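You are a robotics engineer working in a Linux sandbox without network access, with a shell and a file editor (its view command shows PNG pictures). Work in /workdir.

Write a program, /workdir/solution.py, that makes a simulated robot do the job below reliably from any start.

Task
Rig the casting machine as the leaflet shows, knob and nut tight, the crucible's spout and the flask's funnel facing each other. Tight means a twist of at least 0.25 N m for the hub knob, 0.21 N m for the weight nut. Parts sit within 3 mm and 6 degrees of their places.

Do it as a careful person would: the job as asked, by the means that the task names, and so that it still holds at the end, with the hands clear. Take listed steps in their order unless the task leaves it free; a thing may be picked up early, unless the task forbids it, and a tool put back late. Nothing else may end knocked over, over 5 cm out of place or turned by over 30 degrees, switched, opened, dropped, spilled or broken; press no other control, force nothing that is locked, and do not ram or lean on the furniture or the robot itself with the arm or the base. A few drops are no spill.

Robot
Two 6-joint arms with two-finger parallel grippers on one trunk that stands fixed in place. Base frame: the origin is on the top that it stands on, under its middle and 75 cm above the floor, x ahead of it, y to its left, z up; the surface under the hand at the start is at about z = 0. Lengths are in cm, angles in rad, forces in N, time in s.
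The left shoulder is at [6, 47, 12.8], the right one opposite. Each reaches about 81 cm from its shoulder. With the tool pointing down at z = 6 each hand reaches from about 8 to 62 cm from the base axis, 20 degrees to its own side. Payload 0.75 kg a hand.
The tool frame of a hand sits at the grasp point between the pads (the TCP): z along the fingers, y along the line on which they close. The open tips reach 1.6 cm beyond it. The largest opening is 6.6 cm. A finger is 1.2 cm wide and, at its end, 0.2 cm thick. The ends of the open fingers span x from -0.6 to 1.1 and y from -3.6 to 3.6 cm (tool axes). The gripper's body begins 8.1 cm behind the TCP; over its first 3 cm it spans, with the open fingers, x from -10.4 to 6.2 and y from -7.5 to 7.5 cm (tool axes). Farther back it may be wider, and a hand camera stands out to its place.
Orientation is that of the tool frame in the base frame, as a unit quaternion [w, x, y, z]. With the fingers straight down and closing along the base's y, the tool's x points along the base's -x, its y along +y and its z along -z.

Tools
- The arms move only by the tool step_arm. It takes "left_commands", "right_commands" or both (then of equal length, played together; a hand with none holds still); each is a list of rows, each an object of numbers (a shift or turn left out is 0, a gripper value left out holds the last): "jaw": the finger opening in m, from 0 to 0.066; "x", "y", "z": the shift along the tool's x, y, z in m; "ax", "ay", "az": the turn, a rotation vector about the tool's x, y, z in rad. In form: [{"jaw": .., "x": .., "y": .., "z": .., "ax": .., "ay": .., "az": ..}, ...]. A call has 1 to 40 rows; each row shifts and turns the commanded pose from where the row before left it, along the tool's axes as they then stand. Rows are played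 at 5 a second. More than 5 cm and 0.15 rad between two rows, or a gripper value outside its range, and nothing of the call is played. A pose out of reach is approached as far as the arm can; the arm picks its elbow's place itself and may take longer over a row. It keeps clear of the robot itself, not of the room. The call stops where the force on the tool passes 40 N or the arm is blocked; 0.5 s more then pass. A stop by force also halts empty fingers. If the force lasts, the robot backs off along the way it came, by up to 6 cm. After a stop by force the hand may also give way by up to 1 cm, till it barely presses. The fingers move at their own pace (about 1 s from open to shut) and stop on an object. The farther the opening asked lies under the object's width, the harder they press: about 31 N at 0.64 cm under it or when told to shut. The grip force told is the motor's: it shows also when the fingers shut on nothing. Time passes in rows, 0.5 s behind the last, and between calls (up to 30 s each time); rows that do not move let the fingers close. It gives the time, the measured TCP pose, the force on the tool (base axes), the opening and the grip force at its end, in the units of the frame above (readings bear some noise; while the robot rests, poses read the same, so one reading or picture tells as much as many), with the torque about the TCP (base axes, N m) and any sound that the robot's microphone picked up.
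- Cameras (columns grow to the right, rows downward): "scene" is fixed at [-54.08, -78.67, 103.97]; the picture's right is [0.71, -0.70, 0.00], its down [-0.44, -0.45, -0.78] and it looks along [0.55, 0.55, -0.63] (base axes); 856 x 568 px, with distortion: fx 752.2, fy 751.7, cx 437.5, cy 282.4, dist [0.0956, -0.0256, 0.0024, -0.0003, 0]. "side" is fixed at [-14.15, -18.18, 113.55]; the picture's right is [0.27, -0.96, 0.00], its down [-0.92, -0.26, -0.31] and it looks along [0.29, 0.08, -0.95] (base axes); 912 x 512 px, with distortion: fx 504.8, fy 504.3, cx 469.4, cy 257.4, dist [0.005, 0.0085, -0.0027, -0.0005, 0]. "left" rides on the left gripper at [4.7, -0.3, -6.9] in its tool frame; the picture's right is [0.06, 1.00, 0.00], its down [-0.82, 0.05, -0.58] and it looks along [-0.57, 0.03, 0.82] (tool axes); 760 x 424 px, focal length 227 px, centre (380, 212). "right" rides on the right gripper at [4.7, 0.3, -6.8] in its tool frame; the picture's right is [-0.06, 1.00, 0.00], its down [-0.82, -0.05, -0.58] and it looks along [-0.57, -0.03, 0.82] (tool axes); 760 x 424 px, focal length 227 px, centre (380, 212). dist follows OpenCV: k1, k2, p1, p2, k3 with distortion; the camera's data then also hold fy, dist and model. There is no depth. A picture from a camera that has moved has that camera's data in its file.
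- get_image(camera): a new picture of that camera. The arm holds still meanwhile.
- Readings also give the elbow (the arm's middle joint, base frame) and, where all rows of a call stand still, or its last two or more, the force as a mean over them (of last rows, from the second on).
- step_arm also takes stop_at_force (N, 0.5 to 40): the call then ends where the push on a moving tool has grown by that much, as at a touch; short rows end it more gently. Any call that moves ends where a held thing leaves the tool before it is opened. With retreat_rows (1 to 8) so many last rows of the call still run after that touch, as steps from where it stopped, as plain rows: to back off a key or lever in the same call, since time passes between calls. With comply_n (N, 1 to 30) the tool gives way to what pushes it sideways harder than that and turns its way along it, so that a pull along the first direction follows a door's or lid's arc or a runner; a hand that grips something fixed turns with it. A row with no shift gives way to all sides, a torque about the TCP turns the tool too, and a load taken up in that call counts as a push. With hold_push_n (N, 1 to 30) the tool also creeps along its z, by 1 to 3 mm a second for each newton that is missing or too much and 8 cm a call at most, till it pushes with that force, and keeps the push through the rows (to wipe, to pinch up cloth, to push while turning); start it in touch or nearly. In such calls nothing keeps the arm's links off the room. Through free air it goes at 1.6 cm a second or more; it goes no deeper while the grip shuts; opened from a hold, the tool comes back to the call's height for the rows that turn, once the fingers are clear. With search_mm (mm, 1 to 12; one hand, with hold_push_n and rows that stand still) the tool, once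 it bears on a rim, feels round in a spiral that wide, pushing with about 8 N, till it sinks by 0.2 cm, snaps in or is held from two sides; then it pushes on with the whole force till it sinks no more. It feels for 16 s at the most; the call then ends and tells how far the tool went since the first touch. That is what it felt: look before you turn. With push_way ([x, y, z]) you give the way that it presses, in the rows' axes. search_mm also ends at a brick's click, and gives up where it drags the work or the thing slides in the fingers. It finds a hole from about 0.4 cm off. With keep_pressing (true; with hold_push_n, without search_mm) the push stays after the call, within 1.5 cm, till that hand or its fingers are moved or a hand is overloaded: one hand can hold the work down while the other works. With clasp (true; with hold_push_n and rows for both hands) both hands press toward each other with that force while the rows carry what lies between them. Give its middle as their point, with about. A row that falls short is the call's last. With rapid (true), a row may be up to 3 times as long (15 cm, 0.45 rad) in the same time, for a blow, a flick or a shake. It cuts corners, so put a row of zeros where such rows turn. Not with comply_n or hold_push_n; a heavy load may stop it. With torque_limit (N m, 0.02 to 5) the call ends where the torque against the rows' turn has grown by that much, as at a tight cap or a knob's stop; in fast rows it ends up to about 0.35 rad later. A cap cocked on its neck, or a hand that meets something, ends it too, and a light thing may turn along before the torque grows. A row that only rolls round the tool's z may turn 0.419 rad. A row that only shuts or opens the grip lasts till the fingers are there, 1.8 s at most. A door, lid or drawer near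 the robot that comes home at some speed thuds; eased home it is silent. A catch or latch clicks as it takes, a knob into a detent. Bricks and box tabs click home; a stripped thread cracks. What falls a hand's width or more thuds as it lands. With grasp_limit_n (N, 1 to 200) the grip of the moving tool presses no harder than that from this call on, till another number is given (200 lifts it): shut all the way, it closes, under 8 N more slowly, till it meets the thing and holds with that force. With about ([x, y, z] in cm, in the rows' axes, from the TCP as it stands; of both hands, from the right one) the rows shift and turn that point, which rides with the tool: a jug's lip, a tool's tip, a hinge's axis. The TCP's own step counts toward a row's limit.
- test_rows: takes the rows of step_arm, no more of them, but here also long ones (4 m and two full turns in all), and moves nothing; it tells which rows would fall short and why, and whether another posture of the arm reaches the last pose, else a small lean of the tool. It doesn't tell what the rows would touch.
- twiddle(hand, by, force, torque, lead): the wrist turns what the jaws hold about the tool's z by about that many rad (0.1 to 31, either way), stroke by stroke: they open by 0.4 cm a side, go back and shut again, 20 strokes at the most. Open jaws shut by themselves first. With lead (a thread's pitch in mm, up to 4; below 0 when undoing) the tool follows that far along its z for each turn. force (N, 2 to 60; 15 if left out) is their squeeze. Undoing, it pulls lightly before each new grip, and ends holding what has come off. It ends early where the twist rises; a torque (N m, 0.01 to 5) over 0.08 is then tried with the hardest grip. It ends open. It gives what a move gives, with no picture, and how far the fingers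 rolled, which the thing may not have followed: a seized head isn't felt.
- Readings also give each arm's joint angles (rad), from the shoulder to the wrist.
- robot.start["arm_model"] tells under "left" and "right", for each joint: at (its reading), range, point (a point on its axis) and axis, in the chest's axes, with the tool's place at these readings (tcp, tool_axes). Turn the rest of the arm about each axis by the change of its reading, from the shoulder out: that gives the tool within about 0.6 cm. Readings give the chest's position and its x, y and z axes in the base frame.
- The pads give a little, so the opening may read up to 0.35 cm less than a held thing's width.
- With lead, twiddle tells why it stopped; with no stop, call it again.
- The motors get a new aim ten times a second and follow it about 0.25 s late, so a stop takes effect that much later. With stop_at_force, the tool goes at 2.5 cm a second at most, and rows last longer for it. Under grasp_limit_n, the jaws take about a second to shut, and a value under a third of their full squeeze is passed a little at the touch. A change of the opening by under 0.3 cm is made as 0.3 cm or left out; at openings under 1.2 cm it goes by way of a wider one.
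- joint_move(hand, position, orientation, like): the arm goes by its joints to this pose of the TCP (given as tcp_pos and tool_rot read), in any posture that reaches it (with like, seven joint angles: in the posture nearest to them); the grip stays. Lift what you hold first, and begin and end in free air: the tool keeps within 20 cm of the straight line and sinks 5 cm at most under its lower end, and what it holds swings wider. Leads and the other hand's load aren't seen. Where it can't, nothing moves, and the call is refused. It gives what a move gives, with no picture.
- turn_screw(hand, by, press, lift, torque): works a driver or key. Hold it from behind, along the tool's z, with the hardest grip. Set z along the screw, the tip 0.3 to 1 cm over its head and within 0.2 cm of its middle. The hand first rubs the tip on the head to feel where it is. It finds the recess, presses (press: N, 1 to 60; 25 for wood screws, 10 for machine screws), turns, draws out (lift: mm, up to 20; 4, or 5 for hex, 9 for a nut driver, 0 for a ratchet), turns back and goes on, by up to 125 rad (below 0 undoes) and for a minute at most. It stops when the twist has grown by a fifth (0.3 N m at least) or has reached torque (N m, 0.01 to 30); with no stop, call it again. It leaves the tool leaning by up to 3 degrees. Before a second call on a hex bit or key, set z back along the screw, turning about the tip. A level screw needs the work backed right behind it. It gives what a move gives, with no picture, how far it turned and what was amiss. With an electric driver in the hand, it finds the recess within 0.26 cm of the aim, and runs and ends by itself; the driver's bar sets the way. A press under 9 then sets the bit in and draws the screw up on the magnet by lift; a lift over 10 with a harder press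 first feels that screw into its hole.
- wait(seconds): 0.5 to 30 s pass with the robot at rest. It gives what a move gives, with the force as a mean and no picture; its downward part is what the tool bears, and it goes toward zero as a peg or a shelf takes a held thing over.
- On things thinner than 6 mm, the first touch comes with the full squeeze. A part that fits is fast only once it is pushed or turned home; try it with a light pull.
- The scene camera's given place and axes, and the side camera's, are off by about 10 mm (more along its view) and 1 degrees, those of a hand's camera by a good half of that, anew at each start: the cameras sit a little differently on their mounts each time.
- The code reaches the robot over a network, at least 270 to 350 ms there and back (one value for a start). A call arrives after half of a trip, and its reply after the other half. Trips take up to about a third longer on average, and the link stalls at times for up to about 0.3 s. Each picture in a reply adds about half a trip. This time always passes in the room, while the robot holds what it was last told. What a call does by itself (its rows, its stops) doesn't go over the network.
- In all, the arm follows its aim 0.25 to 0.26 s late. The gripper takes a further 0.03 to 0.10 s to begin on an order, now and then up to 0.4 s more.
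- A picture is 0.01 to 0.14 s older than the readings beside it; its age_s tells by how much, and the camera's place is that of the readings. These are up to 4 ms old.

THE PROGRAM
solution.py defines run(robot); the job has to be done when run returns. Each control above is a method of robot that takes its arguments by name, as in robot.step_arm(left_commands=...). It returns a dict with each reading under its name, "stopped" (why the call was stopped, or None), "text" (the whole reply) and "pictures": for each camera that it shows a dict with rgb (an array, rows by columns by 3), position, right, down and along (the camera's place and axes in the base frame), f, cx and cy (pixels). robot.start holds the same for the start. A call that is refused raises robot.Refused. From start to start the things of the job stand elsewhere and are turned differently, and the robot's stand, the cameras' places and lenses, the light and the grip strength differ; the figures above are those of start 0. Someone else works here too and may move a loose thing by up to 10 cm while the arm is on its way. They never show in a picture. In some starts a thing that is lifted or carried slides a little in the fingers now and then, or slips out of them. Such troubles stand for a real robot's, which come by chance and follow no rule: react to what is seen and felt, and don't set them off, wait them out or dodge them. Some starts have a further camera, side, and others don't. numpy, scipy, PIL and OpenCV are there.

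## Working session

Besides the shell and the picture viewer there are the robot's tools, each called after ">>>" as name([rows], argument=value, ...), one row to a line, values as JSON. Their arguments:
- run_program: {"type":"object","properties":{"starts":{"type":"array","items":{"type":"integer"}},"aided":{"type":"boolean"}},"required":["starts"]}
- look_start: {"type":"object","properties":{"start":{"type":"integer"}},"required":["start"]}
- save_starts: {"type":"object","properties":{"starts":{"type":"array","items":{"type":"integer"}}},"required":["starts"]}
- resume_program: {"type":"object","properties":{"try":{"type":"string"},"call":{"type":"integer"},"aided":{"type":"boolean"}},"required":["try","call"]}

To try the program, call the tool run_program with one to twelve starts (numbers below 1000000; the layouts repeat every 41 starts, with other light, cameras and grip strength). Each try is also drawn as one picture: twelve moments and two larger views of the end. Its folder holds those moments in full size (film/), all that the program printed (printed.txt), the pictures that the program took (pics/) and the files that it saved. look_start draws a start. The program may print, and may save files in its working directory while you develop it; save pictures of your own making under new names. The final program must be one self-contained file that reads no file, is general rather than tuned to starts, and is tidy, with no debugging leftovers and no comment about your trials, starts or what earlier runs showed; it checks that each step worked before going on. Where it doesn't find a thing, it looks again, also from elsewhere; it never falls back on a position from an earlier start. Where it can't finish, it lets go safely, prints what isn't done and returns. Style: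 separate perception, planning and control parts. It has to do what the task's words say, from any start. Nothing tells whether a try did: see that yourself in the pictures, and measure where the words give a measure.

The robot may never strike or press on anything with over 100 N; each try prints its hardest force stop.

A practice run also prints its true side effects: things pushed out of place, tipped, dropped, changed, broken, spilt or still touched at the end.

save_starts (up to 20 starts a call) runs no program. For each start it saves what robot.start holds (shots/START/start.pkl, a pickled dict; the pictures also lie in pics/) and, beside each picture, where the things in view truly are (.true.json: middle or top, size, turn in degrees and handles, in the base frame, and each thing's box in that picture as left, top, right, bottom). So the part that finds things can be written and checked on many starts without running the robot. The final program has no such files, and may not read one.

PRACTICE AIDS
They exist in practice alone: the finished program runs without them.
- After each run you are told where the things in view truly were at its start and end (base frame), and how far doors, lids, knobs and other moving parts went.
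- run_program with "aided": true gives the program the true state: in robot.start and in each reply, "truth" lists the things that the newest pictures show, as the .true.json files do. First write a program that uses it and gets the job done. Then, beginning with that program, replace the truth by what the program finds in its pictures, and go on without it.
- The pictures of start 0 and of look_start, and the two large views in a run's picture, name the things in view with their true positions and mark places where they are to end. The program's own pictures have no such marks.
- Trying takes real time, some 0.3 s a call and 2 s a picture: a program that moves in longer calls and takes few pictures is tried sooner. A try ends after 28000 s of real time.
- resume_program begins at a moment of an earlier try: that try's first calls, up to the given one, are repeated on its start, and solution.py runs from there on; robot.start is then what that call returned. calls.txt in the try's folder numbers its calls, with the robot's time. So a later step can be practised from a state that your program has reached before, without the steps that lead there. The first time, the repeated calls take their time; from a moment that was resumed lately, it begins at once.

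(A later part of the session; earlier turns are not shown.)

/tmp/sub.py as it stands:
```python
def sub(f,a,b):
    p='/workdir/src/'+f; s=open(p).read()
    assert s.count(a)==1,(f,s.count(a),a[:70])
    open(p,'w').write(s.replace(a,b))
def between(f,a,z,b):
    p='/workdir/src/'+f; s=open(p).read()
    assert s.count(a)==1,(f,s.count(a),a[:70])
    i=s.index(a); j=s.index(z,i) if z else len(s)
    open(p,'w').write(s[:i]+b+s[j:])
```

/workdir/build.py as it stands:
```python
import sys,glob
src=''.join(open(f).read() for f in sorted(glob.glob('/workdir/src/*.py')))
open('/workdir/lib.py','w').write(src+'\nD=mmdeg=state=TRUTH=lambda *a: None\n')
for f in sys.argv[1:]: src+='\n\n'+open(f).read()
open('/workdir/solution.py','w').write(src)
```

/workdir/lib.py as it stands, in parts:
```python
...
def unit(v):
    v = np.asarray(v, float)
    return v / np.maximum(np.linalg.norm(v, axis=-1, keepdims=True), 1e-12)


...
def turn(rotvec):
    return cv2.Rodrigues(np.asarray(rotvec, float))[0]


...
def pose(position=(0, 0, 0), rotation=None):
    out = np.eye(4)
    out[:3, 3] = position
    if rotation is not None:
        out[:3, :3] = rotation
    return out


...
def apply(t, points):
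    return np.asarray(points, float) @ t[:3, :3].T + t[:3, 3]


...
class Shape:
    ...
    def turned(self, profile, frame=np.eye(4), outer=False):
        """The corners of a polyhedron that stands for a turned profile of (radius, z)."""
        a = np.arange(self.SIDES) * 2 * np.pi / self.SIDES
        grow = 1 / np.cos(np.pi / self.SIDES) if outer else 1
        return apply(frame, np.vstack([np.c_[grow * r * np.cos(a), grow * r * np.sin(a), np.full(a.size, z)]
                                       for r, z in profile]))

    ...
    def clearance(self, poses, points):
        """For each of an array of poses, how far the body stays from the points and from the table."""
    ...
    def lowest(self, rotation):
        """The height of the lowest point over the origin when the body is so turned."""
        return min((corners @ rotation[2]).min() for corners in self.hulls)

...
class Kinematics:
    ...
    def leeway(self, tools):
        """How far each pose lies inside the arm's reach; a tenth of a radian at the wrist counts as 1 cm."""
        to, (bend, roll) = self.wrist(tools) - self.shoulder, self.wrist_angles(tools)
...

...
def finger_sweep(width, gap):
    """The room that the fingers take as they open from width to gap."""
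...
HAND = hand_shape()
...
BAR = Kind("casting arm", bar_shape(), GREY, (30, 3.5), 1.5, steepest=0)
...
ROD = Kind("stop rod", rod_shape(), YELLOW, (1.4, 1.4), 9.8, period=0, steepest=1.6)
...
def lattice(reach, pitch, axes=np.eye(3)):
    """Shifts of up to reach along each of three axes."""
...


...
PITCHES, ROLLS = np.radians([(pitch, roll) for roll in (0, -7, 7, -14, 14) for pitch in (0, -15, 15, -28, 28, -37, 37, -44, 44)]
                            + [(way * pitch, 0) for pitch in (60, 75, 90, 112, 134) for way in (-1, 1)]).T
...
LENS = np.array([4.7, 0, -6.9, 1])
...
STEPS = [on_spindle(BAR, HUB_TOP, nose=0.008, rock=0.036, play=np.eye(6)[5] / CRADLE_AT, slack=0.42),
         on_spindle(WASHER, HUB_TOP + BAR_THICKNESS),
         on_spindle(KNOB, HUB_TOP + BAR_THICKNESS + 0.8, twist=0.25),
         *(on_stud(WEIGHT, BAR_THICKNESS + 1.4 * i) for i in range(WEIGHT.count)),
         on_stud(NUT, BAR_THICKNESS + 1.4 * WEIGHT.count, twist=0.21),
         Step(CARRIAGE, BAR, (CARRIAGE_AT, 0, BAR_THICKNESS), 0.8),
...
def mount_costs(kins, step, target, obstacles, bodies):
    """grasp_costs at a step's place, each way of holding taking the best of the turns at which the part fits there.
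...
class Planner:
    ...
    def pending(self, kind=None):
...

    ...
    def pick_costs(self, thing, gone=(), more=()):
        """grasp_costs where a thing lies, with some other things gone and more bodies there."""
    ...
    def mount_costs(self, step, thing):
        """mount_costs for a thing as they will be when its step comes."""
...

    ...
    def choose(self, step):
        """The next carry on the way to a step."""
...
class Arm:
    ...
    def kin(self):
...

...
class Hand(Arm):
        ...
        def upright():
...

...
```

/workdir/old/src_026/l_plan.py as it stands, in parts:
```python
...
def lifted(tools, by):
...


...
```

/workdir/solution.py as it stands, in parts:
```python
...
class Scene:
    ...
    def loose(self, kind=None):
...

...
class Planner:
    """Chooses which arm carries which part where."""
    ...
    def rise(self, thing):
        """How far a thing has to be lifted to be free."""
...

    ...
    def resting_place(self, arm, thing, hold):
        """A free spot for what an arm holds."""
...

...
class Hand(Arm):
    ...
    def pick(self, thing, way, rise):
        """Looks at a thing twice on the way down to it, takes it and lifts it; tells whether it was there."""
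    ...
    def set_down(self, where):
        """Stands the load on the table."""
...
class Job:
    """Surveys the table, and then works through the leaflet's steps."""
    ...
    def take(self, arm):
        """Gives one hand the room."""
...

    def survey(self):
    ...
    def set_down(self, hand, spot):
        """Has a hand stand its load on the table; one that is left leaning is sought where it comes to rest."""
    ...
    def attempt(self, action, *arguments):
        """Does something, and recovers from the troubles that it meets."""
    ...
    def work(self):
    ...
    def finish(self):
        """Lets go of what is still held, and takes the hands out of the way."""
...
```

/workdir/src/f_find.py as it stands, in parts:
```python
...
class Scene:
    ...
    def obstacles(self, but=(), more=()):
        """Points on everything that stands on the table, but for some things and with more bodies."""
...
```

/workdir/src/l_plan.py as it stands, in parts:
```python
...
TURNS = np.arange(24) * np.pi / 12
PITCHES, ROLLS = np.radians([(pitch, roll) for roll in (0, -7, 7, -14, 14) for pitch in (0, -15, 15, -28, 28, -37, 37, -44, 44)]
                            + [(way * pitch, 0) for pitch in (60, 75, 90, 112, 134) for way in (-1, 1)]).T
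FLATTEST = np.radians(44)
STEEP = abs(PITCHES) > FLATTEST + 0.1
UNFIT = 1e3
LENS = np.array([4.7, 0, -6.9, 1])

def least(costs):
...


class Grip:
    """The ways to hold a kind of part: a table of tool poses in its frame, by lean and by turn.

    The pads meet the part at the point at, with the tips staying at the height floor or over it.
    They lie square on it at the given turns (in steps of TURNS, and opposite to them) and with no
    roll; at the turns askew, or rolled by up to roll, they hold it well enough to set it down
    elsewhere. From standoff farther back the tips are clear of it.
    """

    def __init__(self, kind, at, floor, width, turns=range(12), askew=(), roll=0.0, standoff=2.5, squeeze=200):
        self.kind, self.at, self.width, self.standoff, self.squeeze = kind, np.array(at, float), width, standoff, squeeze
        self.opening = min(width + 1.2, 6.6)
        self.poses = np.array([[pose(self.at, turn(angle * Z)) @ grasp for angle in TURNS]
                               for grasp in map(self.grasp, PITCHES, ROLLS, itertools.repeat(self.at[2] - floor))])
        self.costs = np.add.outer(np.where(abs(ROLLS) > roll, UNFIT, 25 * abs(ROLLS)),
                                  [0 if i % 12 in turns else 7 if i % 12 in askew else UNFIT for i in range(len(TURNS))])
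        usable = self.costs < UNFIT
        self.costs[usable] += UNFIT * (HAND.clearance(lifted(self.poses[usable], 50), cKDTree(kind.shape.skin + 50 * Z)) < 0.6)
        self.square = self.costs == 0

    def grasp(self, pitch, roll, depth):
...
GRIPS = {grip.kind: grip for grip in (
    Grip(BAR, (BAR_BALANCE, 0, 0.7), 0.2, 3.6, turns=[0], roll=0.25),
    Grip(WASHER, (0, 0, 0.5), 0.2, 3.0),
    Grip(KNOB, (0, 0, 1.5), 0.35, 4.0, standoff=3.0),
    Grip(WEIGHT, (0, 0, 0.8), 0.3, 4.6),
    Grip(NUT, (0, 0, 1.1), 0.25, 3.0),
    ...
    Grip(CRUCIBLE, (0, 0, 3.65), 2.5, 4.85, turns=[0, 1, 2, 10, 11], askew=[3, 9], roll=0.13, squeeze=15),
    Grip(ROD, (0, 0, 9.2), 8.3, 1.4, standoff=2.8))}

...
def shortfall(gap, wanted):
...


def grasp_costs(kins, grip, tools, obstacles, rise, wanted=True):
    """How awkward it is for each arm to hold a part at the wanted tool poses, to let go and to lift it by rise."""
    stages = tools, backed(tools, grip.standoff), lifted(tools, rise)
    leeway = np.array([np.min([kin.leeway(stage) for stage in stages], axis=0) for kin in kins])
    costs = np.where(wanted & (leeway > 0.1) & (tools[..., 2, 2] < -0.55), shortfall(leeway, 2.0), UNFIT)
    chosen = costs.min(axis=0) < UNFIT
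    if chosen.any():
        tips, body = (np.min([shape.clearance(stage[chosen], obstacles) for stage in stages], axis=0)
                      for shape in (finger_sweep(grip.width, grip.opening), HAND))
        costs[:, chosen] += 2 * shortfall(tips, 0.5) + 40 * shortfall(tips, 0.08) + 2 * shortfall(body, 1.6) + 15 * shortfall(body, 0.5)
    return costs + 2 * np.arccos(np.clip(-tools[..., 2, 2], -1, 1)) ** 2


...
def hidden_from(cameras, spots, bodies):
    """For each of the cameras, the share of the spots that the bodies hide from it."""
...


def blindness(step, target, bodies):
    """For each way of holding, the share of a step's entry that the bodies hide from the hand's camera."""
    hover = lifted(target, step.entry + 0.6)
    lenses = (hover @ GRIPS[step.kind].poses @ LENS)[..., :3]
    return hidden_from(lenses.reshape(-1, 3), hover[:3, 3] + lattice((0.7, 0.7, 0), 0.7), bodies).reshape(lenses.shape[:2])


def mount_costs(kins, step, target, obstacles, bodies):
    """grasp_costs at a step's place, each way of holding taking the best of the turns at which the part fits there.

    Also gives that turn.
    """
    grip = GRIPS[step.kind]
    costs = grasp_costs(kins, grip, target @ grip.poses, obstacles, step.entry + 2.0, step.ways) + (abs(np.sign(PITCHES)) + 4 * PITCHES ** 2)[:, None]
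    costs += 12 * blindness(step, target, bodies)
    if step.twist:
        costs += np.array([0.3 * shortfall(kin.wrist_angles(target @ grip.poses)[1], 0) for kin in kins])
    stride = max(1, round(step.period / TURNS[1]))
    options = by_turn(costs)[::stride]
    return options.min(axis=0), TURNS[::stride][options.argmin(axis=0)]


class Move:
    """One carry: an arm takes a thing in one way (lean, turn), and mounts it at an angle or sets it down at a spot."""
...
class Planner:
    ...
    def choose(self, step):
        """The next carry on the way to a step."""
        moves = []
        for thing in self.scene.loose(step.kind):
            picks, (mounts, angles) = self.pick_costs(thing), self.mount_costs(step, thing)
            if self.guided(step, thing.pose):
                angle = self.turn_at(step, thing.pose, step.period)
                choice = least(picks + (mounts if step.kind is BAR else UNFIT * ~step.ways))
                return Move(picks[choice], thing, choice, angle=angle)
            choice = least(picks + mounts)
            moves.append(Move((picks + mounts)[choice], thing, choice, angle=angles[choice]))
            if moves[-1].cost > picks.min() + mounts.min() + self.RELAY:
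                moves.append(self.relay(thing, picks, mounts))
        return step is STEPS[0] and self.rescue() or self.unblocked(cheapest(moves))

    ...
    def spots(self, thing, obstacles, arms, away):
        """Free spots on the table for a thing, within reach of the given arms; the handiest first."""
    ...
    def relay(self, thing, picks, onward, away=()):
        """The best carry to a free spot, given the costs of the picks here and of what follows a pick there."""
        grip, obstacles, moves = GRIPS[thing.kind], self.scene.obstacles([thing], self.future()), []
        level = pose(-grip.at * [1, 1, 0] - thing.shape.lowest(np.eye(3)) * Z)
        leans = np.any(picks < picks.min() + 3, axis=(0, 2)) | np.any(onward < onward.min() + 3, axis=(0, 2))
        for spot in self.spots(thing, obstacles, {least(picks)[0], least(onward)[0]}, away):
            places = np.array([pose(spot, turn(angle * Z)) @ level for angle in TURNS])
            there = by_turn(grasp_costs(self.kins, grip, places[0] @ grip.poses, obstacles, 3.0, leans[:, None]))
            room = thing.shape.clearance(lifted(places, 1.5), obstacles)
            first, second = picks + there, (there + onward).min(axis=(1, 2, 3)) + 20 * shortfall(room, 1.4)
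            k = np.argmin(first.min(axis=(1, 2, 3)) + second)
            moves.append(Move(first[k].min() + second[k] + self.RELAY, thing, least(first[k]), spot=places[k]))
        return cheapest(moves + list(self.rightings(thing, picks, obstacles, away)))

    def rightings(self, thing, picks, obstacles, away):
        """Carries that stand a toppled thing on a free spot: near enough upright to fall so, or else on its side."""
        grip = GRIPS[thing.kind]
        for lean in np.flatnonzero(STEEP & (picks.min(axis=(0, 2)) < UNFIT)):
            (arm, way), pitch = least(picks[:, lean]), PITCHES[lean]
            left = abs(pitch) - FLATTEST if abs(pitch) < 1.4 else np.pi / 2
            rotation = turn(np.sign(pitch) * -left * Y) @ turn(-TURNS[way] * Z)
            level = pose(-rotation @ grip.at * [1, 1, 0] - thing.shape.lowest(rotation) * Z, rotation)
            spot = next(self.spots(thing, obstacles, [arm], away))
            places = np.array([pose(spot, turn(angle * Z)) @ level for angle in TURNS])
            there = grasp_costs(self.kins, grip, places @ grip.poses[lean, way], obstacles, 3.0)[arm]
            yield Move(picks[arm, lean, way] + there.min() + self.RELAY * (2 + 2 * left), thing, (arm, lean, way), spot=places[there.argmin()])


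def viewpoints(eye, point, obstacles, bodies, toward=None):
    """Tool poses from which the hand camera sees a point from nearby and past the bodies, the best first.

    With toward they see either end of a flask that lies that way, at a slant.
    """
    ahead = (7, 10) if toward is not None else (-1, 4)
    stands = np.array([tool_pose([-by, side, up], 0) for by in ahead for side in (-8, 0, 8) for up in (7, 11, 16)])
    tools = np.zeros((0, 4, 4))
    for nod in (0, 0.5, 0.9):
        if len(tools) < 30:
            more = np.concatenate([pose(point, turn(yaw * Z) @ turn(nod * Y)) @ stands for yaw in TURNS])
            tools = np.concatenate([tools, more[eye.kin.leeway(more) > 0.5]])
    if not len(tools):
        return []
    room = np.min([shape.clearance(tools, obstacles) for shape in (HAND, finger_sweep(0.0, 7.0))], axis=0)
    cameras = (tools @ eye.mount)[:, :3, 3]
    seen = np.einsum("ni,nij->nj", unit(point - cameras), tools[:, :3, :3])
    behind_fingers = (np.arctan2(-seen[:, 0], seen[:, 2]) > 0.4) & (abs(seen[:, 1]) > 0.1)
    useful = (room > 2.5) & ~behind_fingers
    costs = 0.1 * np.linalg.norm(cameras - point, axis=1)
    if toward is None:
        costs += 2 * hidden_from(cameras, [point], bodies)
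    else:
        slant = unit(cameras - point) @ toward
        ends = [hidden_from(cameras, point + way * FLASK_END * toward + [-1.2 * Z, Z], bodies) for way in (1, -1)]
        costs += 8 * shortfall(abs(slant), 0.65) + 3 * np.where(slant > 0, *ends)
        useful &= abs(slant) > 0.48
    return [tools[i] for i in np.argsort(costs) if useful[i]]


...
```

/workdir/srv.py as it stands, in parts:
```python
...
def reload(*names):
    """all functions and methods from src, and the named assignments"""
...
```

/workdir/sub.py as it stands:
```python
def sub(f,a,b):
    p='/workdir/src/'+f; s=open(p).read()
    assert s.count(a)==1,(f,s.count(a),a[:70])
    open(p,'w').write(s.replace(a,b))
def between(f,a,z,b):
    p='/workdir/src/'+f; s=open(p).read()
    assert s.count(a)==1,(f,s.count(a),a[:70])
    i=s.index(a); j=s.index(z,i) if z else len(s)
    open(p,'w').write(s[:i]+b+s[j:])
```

```bash
cd /workdir; cat > /tmp/e.py <<'E'
from sub import *
sub('l_plan.py','''STEEP = abs(PITCHES) > FLATTEST + 0.1
''','''STEEP = abs(PITCHES) > FLATTEST + 0.1
UNROLLED = np.argmax(PITCHES == PITCHES[:, None], axis=1)
''')
sub('l_plan.py','''    elsewhere. From standoff farther back the tips are clear of it.
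    """

    def __init__(self, kind, at, floor, width, turns=range(12), askew=(), roll=0.0, standoff=2.5, squeeze=200):
        self.kind, self.at, self.width, self.standoff, self.squeeze = kind, np.array(at, float), width, standoff, squeeze
        self.opening = min(width + 1.2, 6.6)
''','''    elsewhere. From standoff farther back the tips are clear of it. Let go of while it leans by up
    to sway, it falls upright.
    """

    def __init__(self, kind, at, floor, width, turns=range(12), askew=(), roll=0.0, standoff=2.5, squeeze=200, sway=0.6):
        self.kind, self.at, self.width, self.standoff, self.squeeze = kind, np.array(at, float), width, standoff, squeeze
        self.opening, self.sway = min(width + 1.2, 6.6), sway
''')
sub('l_plan.py','''Grip(ROD, (0, 0, 9.2), 8.3, 1.4, standoff=2.8))}''','''Grip(ROD, (0, 0, 9.2), 8.3, 1.4, standoff=2.8, sway=0.05))}''')
sub('l_plan.py','''    stride = max(1, round(step.period / TURNS[1]))
''','''    if step.kind is BAR:
        costs = costs[:, UNROLLED]
    stride = max(1, round(step.period / TURNS[1]))
''')
sub('l_plan.py','''    Also gives that turn.
''','''    Also gives that turn. The casting arm comes square to the pads by itself, however they were rolled.
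''')
sub('l_plan.py','''choice = least(picks + (mounts if step.kind is BAR else UNFIT * ~step.ways))''','''choice = least(picks + UNFIT * ~step.ways + mounts * (step.kind is BAR))''')
between('l_plan.py','''    def rightings(self''','''def viewpoints(''','''    def rightings(self, thing, picks, obstacles, away):
        """Carries that stand a toppled thing on a free spot: near enough upright to fall so, or else on its side and handily turned."""
        grip = GRIPS[thing.kind]
        uprighting = abs(PITCHES) < FLATTEST + grip.sway
        for lean in np.flatnonzero(STEEP & (picks.min(axis=(0, 2)) < UNFIT)):
            (arm, way), pitch = least(picks[:, lean]), PITCHES[lean]
            left = abs(pitch) - FLATTEST if uprighting[lean] else np.pi / 2
            rotation = turn(np.sign(pitch) * -left * Y) @ turn(-TURNS[way] * Z)
            level = pose(-rotation @ grip.at * [1, 1, 0] - thing.shape.lowest(rotation) * Z, rotation)
            spot = next(self.spots(thing, obstacles, [arm], away))
            places = np.array([pose(spot, turn(angle * Z)) @ level for angle in TURNS])
            there = grasp_costs(self.kins, grip, places @ grip.poses[lean, way], obstacles, 3.0)[arm]
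            if not uprighting[lean]:
                there += grasp_costs(self.kins, grip, places[:, None] @ grip.poses[uprighting, way], obstacles, 3.0).min(axis=(0, 2))
            yield Move(picks[arm, lean, way] + there.min() + self.RELAY * (2 + 2 * left), thing, (arm, lean, way), spot=places[there.argmin()])


''')
E
./py /tmp/e.py; python3 build.py x_dev.py; grep -n "def viewpoints" src/l_plan.py; cat srv.py | head -60
```

```text
386:def viewpoints(eye, point, obstacles, bodies, toward=None):
# ./py srv.py RUN N [NAME] & : replays RUN up to call N with the run's own solution, then serves ./ask NAME script.py
import sys,os,ast,io,traceback,contextlib,glob,time
run,N=sys.argv[1],int(sys.argv[2]); name=sys.argv[3] if len(sys.argv)>3 else 'a'
G={'__name__':'sol'}; exec(compile(open('/workdir/runs/%s/solution.py'%run).read(),'solution.py','exec'),G)
G['PROXY']=P=G['Proxy'](None,'/workdir/runs/'+run,N,record=False); D=G['D']; G['D']=lambda *a:None
try: G['main'](P)
except G['EndOfRecord'] as e:
    tb=e.__traceback__; fr=[]
    while tb: fr.append(tb.tb_frame); tb=tb.tb_next
G['D']=D; G['FR']={f.f_code.co_name:f.f_locals for f in fr}; G['job']=G['FR']['main']['job']; G['scene']=G['job'].scene; G['planner']=G['job'].planner
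def reload(*names):
    """all functions and methods from src, and the named assignments"""
    for f in sorted(glob.glob('/workdir/src/*.py')):
        for n in ast.parse(open(f).read()).body:
            run_=lambda node,ns: exec(compile(ast.Module([node],[]),f,'exec'),G,ns)
            if isinstance(n,ast.FunctionDef) and n.name!='main': run_(n,G)
            elif isinstance(n,ast.Assign) and any(isinstance(x,ast.Name) and x.id in names for t in n.targets for x in ast.walk(t)): run_(n,G)
            elif isinstance(n,ast.ClassDef):
                if n.name not in G: run_(n,G); continue
                for m in n.body:
                    if isinstance(m,(ast.FunctionDef,ast.Assign)) and getattr(m,'name','')!='__init__':
                        ns=dict(vars(G[n.name])); old=dict(ns); run_(m,ns); ns={k:v for k,v in ns.items() if old.get(k) is not v}
                        for k,v in ns.items(): setattr(G[n.name],k,v)
G['reload']=reload; G['time']=time
q='/tmp/srv_'+name; open(q+'.ready','w').close()
while True:
    if os.path.exists(q+'.in'):
        src=open(q+'.in').read(); os.remove(q+'.in'); out=io.StringIO()
        with contextlib.redirect_stdout(out):
            G['LOGF']=out
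            try: exec(src,G)
            except BaseException: traceback.print_exc(file=out,limit=-3)
        open(q+'.tmp','w').write(out.getvalue()); os.rename(q+'.tmp',q+'.out')
    time.sleep(0.1)
```

```bash
cd /workdir; cat > /tmp/q.txt <<'E'
reload('UNROLLED')
for k,g in GRIPS.items(): g.sway=0.05 if k is ROD else 0.6
t0=time.time()
step=planner.pending()[0]; print(step.kind.name)
step=STEPS[-1]
if rod not in scene.things: scene.things.append(rod)
for it in range(3):
    m=planner.choose(step); print(m.thing.kind.name, round(m.cost,1), m.choice, np.degrees(PITCHES[m.way[0]]), m.angle, None if m.spot is None else m.spot.round(2), time.time()-t0)
    if m.spot is None: break
    rod.pose=m.spot
E
./ask a < /tmp/q.txt
cat > /tmp/q.txt <<'E'
reload('UNROLLED')
for k,g in GRIPS.items(): g.sway=0.05 if k is ROD else 0.6
step=planner.pending()[0]; print(step.kind.name)
m=planner.choose(step); print(m.thing.kind.name, round(m.cost,1), m.choice, np.degrees(PITCHES[m.way[0]]), np.degrees(ROLLS[m.way[0]]), m.angle, None if m.spot is None else m.spot.round(2))
print(m.thing.pose.round(2))
E
./ask b < /tmp/q.txt
```

```text
stop rod
stop rod 24.4 (0, np.int64(50), 1) 90.0 None [[-0.25  0.93  0.26 17.62]
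 [ 0.07 -0.25  0.97  0.11]
 [ 0.97  0.26  0.    0.7 ]
 [ 0.    0.    0.    1.  ]] 1.7485687732696533
stop rod 24.6 (0, np.int64(50), 1) 90.0 None [[-0.25  0.93  0.26 17.62]
 [ 0.07 -0.25  0.97  0.11]
 [ 0.97  0.26  0.    0.7 ]
 [ 0.    0.    0.    1.  ]] 3.8272554874420166
stop rod 24.6 (0, np.int64(50), 1) 90.0 None [[-0.25  0.93  0.26 17.62]
 [ 0.07 -0.25  0.97  0.11]
 [ 0.97  0.26  0.    0.7 ]
 [ 0.    0.    0.    1.  ]] 5.863114595413208
casting arm
casting arm 13.8 (1, 38, 0) 14.999999999999998 14.0 0.0 None
[[ 0.1   0.93 -0.34 18.39]
 [-1.    0.09 -0.04 -1.22]
 [-0.    0.34  0.94  0.58]
 [ 0.    0.    0.    1.  ]]
```

```bash
cd /workdir; cat > /tmp/q.txt <<'E'
picks=planner.pick_costs(rod); mounts,_=planner.mount_costs(step,rod)
print("picks", [(int(np.degrees(PITCHES[i])), picks[:,i].min(axis=1).round(1)) for i in list(range(5,9))+list(range(45,49))])
print("mounts", [(int(np.degrees(PITCHES[i])), mounts[:,i].min(axis=1).round(1)) for i in list(range(9))])
grip=GRIPS[ROD]; tools=rod.pose@grip.poses; ob=scene.obstacles([rod])
for i in (7,8):
    t=tools[i]
    k=np.argmin(t[:,2,2])
    tips = np.array([(x, way * grip.opening / 2, 1.6, 1) for x in (-0.15, 0.9) for way in (-1, 1)])
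    print(i, np.degrees(PITCHES[i]), k, t[k,2,2], t[k,:3,3], (t[k]@tips.T)[2], [kin.leeway(t[k]) for kin in planner.kins], grip.costs[i,k])
    print('   gc', grasp_costs(planner.kins, grip, t, ob, 3.0)[:,k], HAND.clearance(t[k:k+1],ob), finger_sweep(grip.width,grip.opening).clearance(t[k:k+1],ob), 'outlook', unit((t[k]@LENS)[:3]-apply(rod.pose,grip.at))[2])
print(planner.setbacks.keys())
E
./ask a < /tmp/q.txt
```

```text
picks [(-37, array([  64.4, 1029.2])), (37, array([  46.7, 1019. ])), (-44, array([  42.3, 1030.5])), (44, array([  33.5, 1021.4])), (-59, array([   1.3, 1001.3])), (59, array([   2.5, 1002.2])), (-75, array([   0.8, 1000.8])), (75, array([   0.9, 1000.8]))]
mounts [(0, array([1000. ,    0.5])), (-14, array([1001.4,    1.4])), (14, array([1001.4,    1.4])), (-28, array([2.4, 2.4])), (28, array([2.4, 2.4])), (-37, array([3.5, 3.5])), (37, array([3.5, 3.5])), (-44, array([4.5, 4.5])), (44, array([4.5, 4.5]))]
7 -44.0 13 -0.6946583704589973 [20.22  9.83  1.05] [-0.17 -0.17  0.58  0.58] [np.float64(3.055234144227936), np.float64(-13.421174529377048)] 0.0
   gc [  33.41 1033.41] [-0.59] [-0.17] outlook 0.9576791807466615
8 44.0 1 -0.6946583704589973 [20.1   9.36  1.55] [ 0.55  0.55 -0.21 -0.21] [np.float64(2.9857787185694424), np.float64(-12.951937179525736)] 0.0
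   gc [  17.86 1017.86] [0.45] [-0.22] outlook 0.25423991414850694
dict_keys([<sol.Kind object at 0x7f28537e6250>, <sol.Kind object at 0x7f284ceec230>])
```

```bash
cd /workdir; grep -n "STEEP\|FLATTEST" src/*.py; cat src/g_track.py
```

```text
src/l_plan.py:10:FLATTEST = np.radians(44)
src/l_plan.py:11:STEEP = abs(PITCHES) > FLATTEST + 0.1
src/l_plan.py:46:        inset, rise = (inset, max(0.0, inset * np.cos(pitch) - depth)) if abs(pitch) < FLATTEST + 0.1 else (0.4, 0.0)
src/l_plan.py:87:        self.ways = GRIPS[kind].square & (PITCHES == 0 if twist else ~STEEP)[:, None]
src/l_plan.py:372:        uprighting = abs(PITCHES) < FLATTEST + grip.sway
src/l_plan.py:373:        for lean in np.flatnonzero(STEEP & (picks.min(axis=(0, 2)) < UNFIT)):
src/l_plan.py:375:            left = abs(pitch) - FLATTEST if uprighting[lean] else np.pi / 2


def slid_along(view, shape, fit, others):
    """A fit of a long thing, or a clearly better one that has it lie elsewhere along its own length."""
    guess = slide([view], shape, fit.pose, lattice((11, 0.3, 0.3), 0.15, fit.pose[:3, :3]), others)[0]
    other = fit_edges([view], shape, guess, [0.3] * 3 + [0.05] * 3, others, (5, 3, 2))
    return other if other.support > fit.support + 0.08 and evidence(other) > evidence(fit) else fit


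def fit_loose(scene, thing, shot, reach):
    """Fits a thing that is known to within reach, and notes its pose if it is still there."""
    others, lean = scene.bodies(but=[thing], near=thing.middle), 0.1 if tilt(thing.pose) > 0.02 else 0.01
    guess = slide([shot], thing.shape, thing.pose, lattice((reach, reach, reach / 2), reach / 8), others)[0]
    fit = fit_edges([shot], thing.shape, guess, [reach / 2, reach / 2, reach / 4, lean, lean, 0.1], others, (5, 3, 2),
                    prior=thing.pose, about=thing.core)
    fit.cover = cover([shot], thing.kind, fit.pose, others)
    D("  loose", thing.kind.name, "sup %.2f cov %.2f n %d" % (fit.support, fit.cover, fit.count), mmdeg(difference(fit.pose, thing.pose)))
    if fit.support < 0.45 or fit.cover < 0.4 or fit.count < 30:
        return False
    if thing.kind is BAR and slid_along(shot, thing.shape, fit, others) is not fit:
        return False
    if np.linalg.norm(difference(find_turn([shot], thing.kind, fit.pose, others), fit.pose)) > 0.25:
        return False
    thing.pose = fit.pose
    return True


def fit_held(scene, thing, shot, holds, known):
    """A held thing's pose in the tool's frame; it was at one of holds, but may have slid or swung between the pads.

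    known tells whether that hold was itself found in a picture.
    """
    view, shape, pinch = shot.from_tool(), thing.shape, np.array([PAD, 0, 1.0])
    others = [(body, inverse(shot.tool) @ where) for body, where in scene.bodies([thing], near=shot.tool[:3, 3])]
    sigma, reaches = ([0.03] * 3 + [0.01] * 3, (3, 2)) if known else ([0.15, 0.08, 0.1, 0.02, 0.05, 0.03], (7, 4, 2))
    steady = max((fit_edges([view], shape, hold, sigma, others, reaches, about=pinch) for hold in holds), key=evidence)
    swings = [pose(pinch, turn(angle * Y)) @ pose(-pinch) @ holds[-1] for angle in np.arange(-0.6, 0.61, 0.1)]
    trials = [slide([view], shape, guess, lattice((1.2, 0.1, 1.2), 0.08), others, min(steady.count / 2, 60)) for guess in swings]
    moved = max((fit_edges([view], shape, guess, [0.3, 0.05, 0.3, 0.02, 0.2, 0.03], others, (4, 3, 2), about=pinch)
                 for guess, _ in sorted(trials, key=lambda trial: -trial[1])[:3]), key=evidence)
    D("  held sup %.2f n %d" % (steady.support, steady.count), mmdeg(difference(steady.pose, holds[0])), "moved %.2f n %d" % (moved.support, moved.count), mmdeg(difference(moved.pose, holds[0])))
    doubt = 0.08 + 0.1 * min(np.linalg.norm(difference(moved.pose, steady.pose)[:3]) / 0.3, 1)
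    fit = moved if evidence(moved) > evidence(steady) + doubt * steady.count + 3 else steady
    return slid_along(view, shape, fit, others) if thing.kind is BAR and fit.support < 0.7 else fit


def fit_machine(scene, shot, shaky=False):
    """Moves the machine to where this shot shows its base and arm, or else its other parts; tells whether it does.

    shaky tells that the casting arm may have moved on the hub; once the knob clamps it, it lies flat there.
    """
    machine, bar, believed = [scene.base, *scene.mounted.values()], scene.mounted.get(STEPS[0]), shot.camera
    if any(step.twist for step in scene.mounted):
        bar.pose, shaky = STEPS[0].target(scene.base.pose, heading((inverse(scene.base.pose) @ bar.pose)[:3, 0])), False
    shot.sigma = np.array([0.2] * 3 + [0.005] * 3)
    for frame in (machine[:2], machine):
        for thing in frame:
            shift, lean = (1e-3, 1e-4) if thing is scene.base else (0.07, 0.025) if shaky and thing is bar else (0.01, 0.002)
            thing.expect(*[shift] * 3, *[lean] * 3)
        matches = adjust([shot], frame, [], (9, 5, 3, 2), [thing for thing in scene.things if thing not in frame and thing.may_show_in(shot)])
        support = sum(match.support(thing.pose) * match.count for thing, match in matches) / max(sum(m.count for _, m in matches), 60)
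        change, shot.camera = believed @ inverse(shot.camera), believed
        D("  machine %.2f" % support, [(m.count, round(m.support(t.pose), 2)) for t, m in matches], mmdeg(difference(change @ machine[0].pose, machine[0].pose)), mmdeg(difference(bar.pose, bar.expected)) if bar else "")
        if support > 0.4:
            for thing in machine:
                thing.pose = change @ thing.pose
            return True
    return False


def fit_mounted(scene, thing, shots, place):
    """Fits a part that was let go at or over its place; tells whether it shows there."""
    others = scene.bodies(but=[thing], near=thing.middle)
    guesses = [place, thing.pose, slide(shots, thing.shape, place, lattice((0.4, 0.4, 2), 0.08) + [0, 0, 1.5], others)[0],
               slide(shots, thing.shape, shifted(place, (thing.pose - place)[:3, 3]), lattice(1.0, 0.1), others)[0]]
    fits = [fit_edges(shots, thing.shape, guess, [0.15, 0.15, 0.15, 0.05, 0.05, 0.05], others, (5, 3, 2)) for guess in guesses]
    fit = max(fits, key=lambda found: found.support + 0.04 * (found is fits[0]))
    fit.cover = cover(shots, thing.kind, fit.pose, others)
    D("  mounted", thing.kind.name, "cov %.2f" % fit.cover, [("%.2f" % f.support, f.count, mmdeg(difference(f.pose, place))) for f in fits])
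    if fit.support < 0.47 or fit.cover < 0.3:
        return False
    thing.pose = find_turn(shots, CRUCIBLE, fit.pose, others) if thing.kind is CRUCIBLE else fit.pose
    return True


def find_funnel(scene, flask, shot):
    """Turns the flask's pose so that its funnel is at -x, if the shot shows either end; the other end is plain."""
    way = np.sign((shot.camera[:3, 3] - flask.core) @ flask.pose[:3, 0])
    spots = lattice((0, 1.9, 1.9), 0.15)
    spots = spots[np.linalg.norm(spots, axis=1) < 1.9]
    points = apply(flask.pose, spots + way * FLASK_END * X)
    shown = shot.inside(shot.pixel(points)) & ~shot.hidden(points, scene.bodies(but=[flask]))
    if shown.mean() < 0.7 or way * unit(shot.camera[:3, 3] - points.mean(axis=0)) @ flask.pose[:3, 0] < 0.35:
        return
    light, ramp = np.log(shot.light(shot.pixel(points[shown])[None])[0].mean(axis=1) + 0.005), spots[shown] + X
    roughness = np.std(light - ramp @ np.linalg.lstsq(ramp, light, rcond=None)[0])
    D("  funnel", way, "%.3f" % roughness, shown.mean())
    if not 0.1 < roughness < 0.15:
        flask.pose, flask.ends_known = flask.pose @ pose(rotation=turn(np.pi * Z * ((roughness > 0.15) == (way > 0)))), True
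```

```bash
cd /workdir; cat src/p_arm.py; cat x_dev.py
```

```text
# ======================================================================================
# Control
# ======================================================================================

class Trouble(Exception):
    """Something did not go as planned."""


class Arm:
    """Moves one arm, making up for the sag and the friction of its soft joints.

    Each joint trails its motor's aim by an amount that depends on the way it last moved, so
    the aim is led by that amount.
    """

    OPEN, PLAY, RUN_UP = 6.6, 0.001, 0.007

    def __init__(self, robot, side):
        self.robot, self.side = robot, side
        self.model = Kinematics(robot.start, side)
        self.read(robot.start)
        self.ways = np.zeros(6)
        self.aim = self.q + self.lead(self.q)
        picture = robot.start["pictures"][side]
        axes = Rotation.from_matrix(np.column_stack([picture[key] for key in ("right", "down", "along")])).as_matrix()
        self.eye = Eye(self.model, inverse(self.model.forward(self.q)[0]) @ pose(picture["position"], axes))

    @property
    def kin(self):
        return self.eye.kin

    @property
    def tool(self):
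        return self.kin.forward(self.q)[0]

    @property
    def roll(self):
        """How far the wrist is rolled; it falls as the tool turns clockwise."""
        return self.model.wrist_angles(self.model.forward(self.q)[0])[1]

    def picture(self):
        return self.robot.get_image(camera=self.side)["pictures"][self.side]

    def read(self, reply):
        """Notes the readings; the joints read coarsely, so the tool's position serves to refine them."""
        self.reply = reply
        q = np.array(reply[self.side + "_joint angles"])[Kinematics.JOINTS]
        tool, slopes = self.model.forward(q)
        slopes, rest = slopes[:3], reply[self.side + "_tcp_pos"] - tool[:3, 3]
        self.q = q + slopes.T @ np.linalg.solve(slopes @ slopes.T + 80 * np.eye(3), rest)
        self.gap = reply[self.side + "_finger_gap"]
        self.force = np.array(reply.get(self.side + "_mean force", reply[self.side + "_contact_force"]))

    def lead(self, q, ways=None):
        """How far each motor's aim leads its joint, if that last turned a way (1 or -1)."""
        load = np.clip(q[1] + 0.15, -0.3, 0.6)
        sag = np.array([0, -13 - 11 * load, -7, 0, -3, 0])
        return 1e-3 * (sag + (self.ways if ways is None else ways) * np.array([4.5, 7 + 8 * load, 7, 2.2, 2.0, 6.0]))

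    def joints_along(self, poses):
        if self.kin.leeway(np.array(poses)).min() < min(0, self.kin.leeway(self.tool)) - 0.5:
            raise Trouble("the %s arm does not reach that far" % self.side)
        return list(itertools.accumulate(poses, lambda q, t: self.kin.solve(t, q), initial=self.q))[1:]

    def aims_for(self, postures):
        """The aims that lead the joints through the postures; notes the way that each joint last turns in them."""
        mark = self.aim - self.lead(self.q)
        for q in postures:
            self.ways = np.where((abs(q - mark) > self.PLAY) & ((q - mark) * self.ways <= 0), np.sign(q - mark), self.ways)
            mark = np.where((q - mark) * self.ways > 0, q, mark)
            yield q + self.lead(q)

    @staticmethod
    def rows(step):
        """A step in the tool's frame as rows that are short enough."""
        shift, rotvec = step[:3, 3], rotvec_of(step)
        count = int(max(np.linalg.norm(shift) / 4.8, np.linalg.norm(rotvec) / 0.148)) + 1
        return [dict(zip(("x", "y", "z", "ax", "ay", "az"),
                         map(float, np.r_[turn(-rotvec * i / count) @ shift / 100, rotvec] / count)))
                for i in range(count)]

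    def send(self, aims, gap=None, rest=4, **options):
        """Gives the motors their aims one after the other; tells why that ended early, if it did."""
        aims = [self.aim, *aims]
        poses = [self.model.forward(aim)[0] for aim in aims]
        rows = [row for a, b in zip(poses, poses[1:]) for row in self.rows(inverse(a) @ b)] or [{}]
        if gap is not None:
            rows[0]["jaw"] = float(min(gap, self.OPEN)) / 100
        rows = [row or {"x": 0.0} for row in rows + [{}] * rest]
        for first in range(0, len(rows), 40):
            try:
                self.read(self.robot.step_arm(**{self.side + "_commands": rows[first:first + 40]}, **options))
            except self.robot.Refused as refusal:
                return str(refusal)
            if self.reply["stopped"] or "out of reach" in self.reply["text"]:
                self.aim, self.ways = self.q, np.zeros(6)
                return self.reply["stopped"] or "out of reach"
        self.aim = aims[-1]
        return ""

    def follow(self, postures, gap=None, rest=4, touching=False):
        """Leads the joints through the postures; if they end in free air, that tells where the motors aim."""
        stop = self.send(list(self.aims_for(postures)), gap, rest)
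        if stop:
            raise Trouble("the %s arm was held up (%s)" % (self.side, stop))
        if not touching:
            self.aim = self.q + self.lead(self.q)

    def trim(self):
        """In free air, no aim lies farther from its joint than friction explains."""
        self.aim = np.clip(self.aim, *(self.q + self.lead(self.q, way) for way in (-1.4, 1.4)))

    def relax(self):
        """Aims the motors at where the joints are, so that the tool pushes no more."""
        self.ways = np.zeros(6)
        self.send([self.q + self.lead(self.q)], rest=2)

    def move(self, goal, step=3.0, **options):
        """Moves the tool along a straight line, at step cm a row."""
        self.follow(self.joints_along(self.kin.path(self.tool, goal, step, 0.105)), **options)

    def retreat(self, way, by, step):
        """Moves the tool a way by a distance, or as far as the arm's reach allows."""
        for distance in np.arange(by, 0, -0.5):
            goal = shifted(self.tool, distance * way)
            if self.kin.leeway(goal) > min(0, self.kin.leeway(self.tool)):
                return self.move(goal, step)

    def approach(self, goal, start, **options):
        """Comes to goal slowly by way of start, so that each joint arrives from the same side every time."""
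        first = self.joints_along(self.kin.path(self.tool, start, 1.5, 0.105))
        last = self.kin.solve(goal, first[-1])
        swept = last - first[-1]
        ways = np.where(swept < -self.PLAY / 2, -1, 1)
        extra = ways * shortfall(ways * swept, self.RUN_UP)
        count = int(np.linalg.norm(goal[:3, 3] - start[:3, 3]) / 0.8) + 3
        shares = 1 - np.linspace(1, 0, count + 1) ** 1.5
        line = self.joints_along([nudged(start, s * difference(goal, start)) for s in shares])
        self.follow(first[:-1] + [line[0] - extra] + [q - (1 - s) * extra for q, s in zip(line, shares)], **options)

    def push(self, aims, rest=2):
        """Sends aims as they are."""
        stop = self.send(aims, rest=rest)
        if stop:
            raise Trouble("the %s arm was held up (%s)" % (self.side, stop))

    def shake(self):
        """Swings the tool a little to and fro in several directions, by the wrist alone."""
        roll, nod = 0.012 * np.eye(6)[3] / np.sin(self.kin.wrist_angles(self.tool)[0]), 0.012 * np.eye(6)[4]
        self.push([self.aim + share * way for way in (nod, roll, 0.7 * (nod + roll), 0.7 * (nod - roll))
                   for share in (0.5, 1, 0.5, 0, -0.5, -1, -0.5, 0)])

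    def dipped(self, q, depth):
        """The posture in which the shoulder alone has lowered the tool by depth."""
        return q - np.eye(6)[1] * depth / self.kin.forward(q)[1][2, 1]
import pickle, time, os, traceback, sys
np.set_printoptions(precision=2,suppress=True,linewidth=170)
class EndOfRecord(BaseException): pass
def records(folder):
    with open(folder+'/record.pkl','rb') as f:
        while True:
            try: yield pickle.load(f)
            except EOFError: return
class Refused(Exception): pass
class Proxy:
    """records the replies; can replay the first calls of an earlier record"""
    def __init__(self,robot,folder=None,upto=10**9,record=True):
        self.robot=robot; self.n=0; self.upto=upto if folder else 0; self.truth={}; self.last=None
        self.Refused=robot.Refused if robot else Refused
        self.old=records(folder) if folder else None
        self.start=next(self.old) if folder else dict(robot.start)
        self.f=open('record.pkl','wb') if record else None
        self.save(self.start); self.note(self.start)
    def save(self,x):
        if self.f: pickle.dump(x,self.f); self.f.flush()
    def note(self,r):
        self.last=r
        if r.get('truth'): self.truth=r['truth']
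    def __getattr__(self,name):
        def call(**kw):
            self.n+=1
            if self.n<=self.upto:
                try: oname,okw,r=next(self.old)
                except StopIteration: raise EndOfRecord()
                if oname!=name: print('REPLAY MISMATCH',self.n,oname,name); raise EndOfRecord()
            else:
                if self.robot is None: raise EndOfRecord()
                try: r=dict(getattr(self.robot,name)(**kw))
                except self.robot.Refused as e: r=dict(refused=str(e))
            self.save((name,kw,r))
            if 'refused' in r: raise self.Refused(r['refused'])
            self.note(r); return r
        return call
PROXY=None; LOGF=sys.stdout
def D(*a):
    if PROXY.n>=PROXY.upto or PROXY.robot is None: print('[%d]'%PROXY.n,*a,flush=True,file=LOGF)
def mmdeg(d): return np.round(d*[10,10,10,57.3,57.3,57.3],1)
def run(robot):
    global PROXY,LOGF
    LOGF=open('log.txt','w')
    cfg=open('/workdir/resume.txt').read().split() if os.path.exists('/workdir/resume.txt') and 'arm_model' not in robot.start or robot.start['clock']>0.5 else []
    PROXY=Proxy(robot,'/workdir/runs/'+cfg[0],int(cfg[1])) if cfg else Proxy(robot)
    t0=time.process_time()
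    try: main(PROXY)
    except Exception: traceback.print_exc(file=LOGF); print(traceback.format_exc()[-200:])
    import resource
    print('calls',PROXY.n,'cpu %.0f'%(time.process_time()-t0),'MB',resource.getrusage(0).ru_maxrss//1024)

def state(A): return 'gap %.2f/%.0f F %s Tz %.2f j5 %.2f'%(A.gap,A.reply[A.side+'_finger_force'],np.round(A.force,1),A.reply[A.side+'_ft_torque'][2],A.q[5])
def TRUTH(thing):
    c=[t for t in PROXY.truth if thing.kind.name.split()[-1] == t['name'].split()[-1].replace('counter','')]
    if not c: return ''
    t=min(c,key=lambda t:np.linalg.norm(thing.middle-t['centre'])); return 'truth',t['centre'],t['yaw'],t['tilt']
```

```bash
cd /workdir; cat > /tmp/e.py <<'E'
from sub import *
sub('l_plan.py','''FLATTEST = np.radians(44)
STEEP = abs(PITCHES) > FLATTEST + 0.1
''','')
sub('l_plan.py','''From standoff farther back the tips are clear of it. Let go of while it leans by up
    to sway, it falls upright.
    """

    def __init__(self, kind, at, floor, width, turns=range(12), askew=(), roll=0.0, standoff=2.5, squeeze=200, sway=0.6):
        self.kind, self.at, self.width, self.standoff, self.squeeze = kind, np.array(at, float), width, standoff, squeeze
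        self.opening, self.sway = min(width + 1.2, 6.6), sway
''','''From standoff farther back the tips are clear of it. It can be stood upright by a
    hand that leans by up to flattest; let go of while it leans by up to sway, it falls upright.
    """

    def __init__(self, kind, at, floor, width, turns=range(12), askew=(), roll=0.0, standoff=2.5, squeeze=200, flattest=0.768, sway=0.6):
        self.kind, self.at, self.width, self.standoff, self.squeeze = kind, np.array(at, float), width, standoff, squeeze
        self.opening, self.flattest, self.sway, self.steep = min(width + 1.2, 6.6), flattest, sway, abs(PITCHES) > flattest + 0.1
''')
sub('l_plan.py','if abs(pitch) < FLATTEST + 0.1 else','if abs(pitch) < 0.9 else')
sub('l_plan.py','standoff=2.8, sway=0.05))}','standoff=2.8, flattest=1.05, sway=0.05))}')
sub('l_plan.py','else ~STEEP)','else ~GRIPS[kind].steep)')
sub('l_plan.py','''abs(PITCHES) < FLATTEST + grip.sway
        for lean in np.flatnonzero(STEEP & ''','''abs(PITCHES) < grip.flattest + grip.sway
        for lean in np.flatnonzero(grip.steep & ''')
sub('l_plan.py','abs(pitch) - FLATTEST if','abs(pitch) - grip.flattest if')
sub('l_plan.py','(tools[..., 2, 2] < -0.55)','(tools[..., 2, 2] < -np.cos(grip.flattest + 0.22))')
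sub('l_plan.py','''            moves.append(Move(first[k].min() + second[k] + self.RELAY, thing, least(first[k]), spot=places[k]))''',
'''            moves.append(Move(first[k].min() + second[k] + self.RELAY + 60 * shortfall(grip.sway, 0.4), thing, least(first[k]), spot=places[k]))''')
between('l_plan.py','def blindness(','def mount_costs(','''def blindness(step, target, bodies):
    """For each way of holding, the share of a step's entry that the hand's camera cannot see."""
    hover = lifted(target, step.entry + 0.6)
    tools = hover @ GRIPS[step.kind].poses
    lenses = (tools @ LENS)[..., :3]
    hidden = hidden_from(lenses.reshape(-1, 3), hover[:3, 3] + lattice((0.7, 0.7, 0), 0.7), bodies).reshape(lenses.shape[:2])
    return np.where(np.sum(unit(hover[:3, 3] - lenses) * tools[..., :3, 0], axis=-1) > 0.03, 2.0, hidden)


''')
E
./py /tmp/e.py; grep -n "^def \|^class " src/l_plan.py | head -20; python3 build.py x_dev.py
cat > /tmp/q.txt <<'E'
reload('UNROLLED')
for k,g in GRIPS.items():
    g.sway=0.05 if k is ROD else 0.6; g.flattest=1.05 if k is ROD else 0.768; g.steep=abs(PITCHES)>g.flattest+0.1
for s in STEPS: s.ways = GRIPS[s.kind].square & (PITCHES == 0 if s.twist else ~GRIPS[s.kind].steep)[:, None]
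t0=time.time()
rod.pose=np.array([[ 0.06 , 0.02, -1.,   29.22],[-0.26,  0.97,  0.01,  8.75],[ 0.96,  0.26,  0.07,  0.21],[0,0,0,1]]); rod.pose[:3,:3]=Rotation.from_matrix(rod.pose[:3,:3]).as_matrix()
for it in range(3):
    m=planner.choose(step); print(m.thing.kind.name, round(m.cost,1), m.choice, np.degrees(PITCHES[m.way[0]]), m.angle, None if m.spot is None else m.spot.round(2), time.time()-t0)
    if m.spot is None: break
    rod.pose=m.spot
mounts,_=planner.mount_costs(step,rod)
print("mounts", [(int(np.degrees(PITCHES[i])), mounts[:,i].min(axis=1).round(1)) for i in list(range(9))+[45,46]])
E
./ask a < /tmp/q.txt
```

```text
15:def least(costs):
19:class Grip:
71:class Step:
91:def on_spindle(kind, z, **more):
95:def on_stud(kind, z, **more):
111:def shortfall(gap, wanted):
115:def grasp_costs(kins, grip, tools, obstacles, rise, wanted=True):
128:def by_turn(costs):
133:def hidden_from(cameras, spots, bodies):
139:def blindness(step, target, bodies):
148:def mount_costs(kins, step, target, obstacles, bodies):
165:class Move:
173:def cheapest(moves):
177:class Planner:
386:def viewpoints(eye, point, obstacles, bodies, toward=None):
416:def pulled_in(kin, tool, safe):
435:def detours(kin, start, goal):
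453:def route(kin, start, goal, obstacles, gap, load=None):
stop rod 22.5 (0, np.int64(49), 13) -90.0 None [[-0.13  0.48  0.87 12.03]
 [ 0.22 -0.84  0.5   4.4 ]
 [ 0.97  0.26  0.    0.7 ]
 [ 0.    0.    0.    1.  ]] 2.857361316680908
stop rod 11.4 (0, 46, 1) 59.99999999999999 3.665191429188092 None 5.18648624420166
mounts [(0, array([1000. ,    0.5])), (-14, array([1001.4,    1.4])), (14, array([1001.4,    1.4])), (-28, array([2.4, 2.4])), (28, array([2.4, 2.4])), (-37, array([27.5, 27.5])), (37, array([3.5, 3.5])), (-44, array([28.5, 28.5])), (44, array([4.5, 4.5])), (-59, array([32.8, 31.6])), (59, array([8.8, 7.6]))]
```

```bash
cd /workdir; pkill -f srv.py; cat build.py; cat > x_rod.py <<'E'
def main(robot):
    job=Job(robot); job.survey(); scene,planner=job.scene,job.planner
    step=STEPS[-1]
    Planner.pending=lambda self,kind=None:[s for s in STEPS if s not in self.scene.mounted and (s is step if kind is None else s.kind is kind)]
    rod=scene.loose(ROD)[0]
    move=planner.choose(step); hand=job.take(move.arm)
    hand.pick(rod,move.way,planner.rise(rod))
    spot=planner.resting_place(move.arm,rod,hand.hold)
    a=float(robot.start['left_tcp_pos'][0]*1000%6.28)
    where=pose(spot[:3,3]+0.2*Z,turn(0.2*np.array([np.cos(a),np.sin(a),0]))@spot[:3,:3])
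    hand.set_down(where)
    job.attempt(job.lose,rod)
    job.survey=lambda:None
    job.work(); job.finish()
E
cat x_dev.py x_rod.py > /tmp/x_both.py; python3 build.py /tmp/x_both.py; tail -3 solution.py
```

```text
import sys,glob
src=''.join(open(f).read() for f in sorted(glob.glob('/workdir/src/*.py')))
open('/workdir/lib.py','w').write(src+'\nD=mmdeg=state=TRUTH=lambda *a: None\n')
for f in sys.argv[1:]: src+='\n\n'+open(f).read()
open('/workdir/solution.py','w').write(src)
    job.attempt(job.lose,rod)
    job.survey=lambda:None
    job.work(); job.finish()
```

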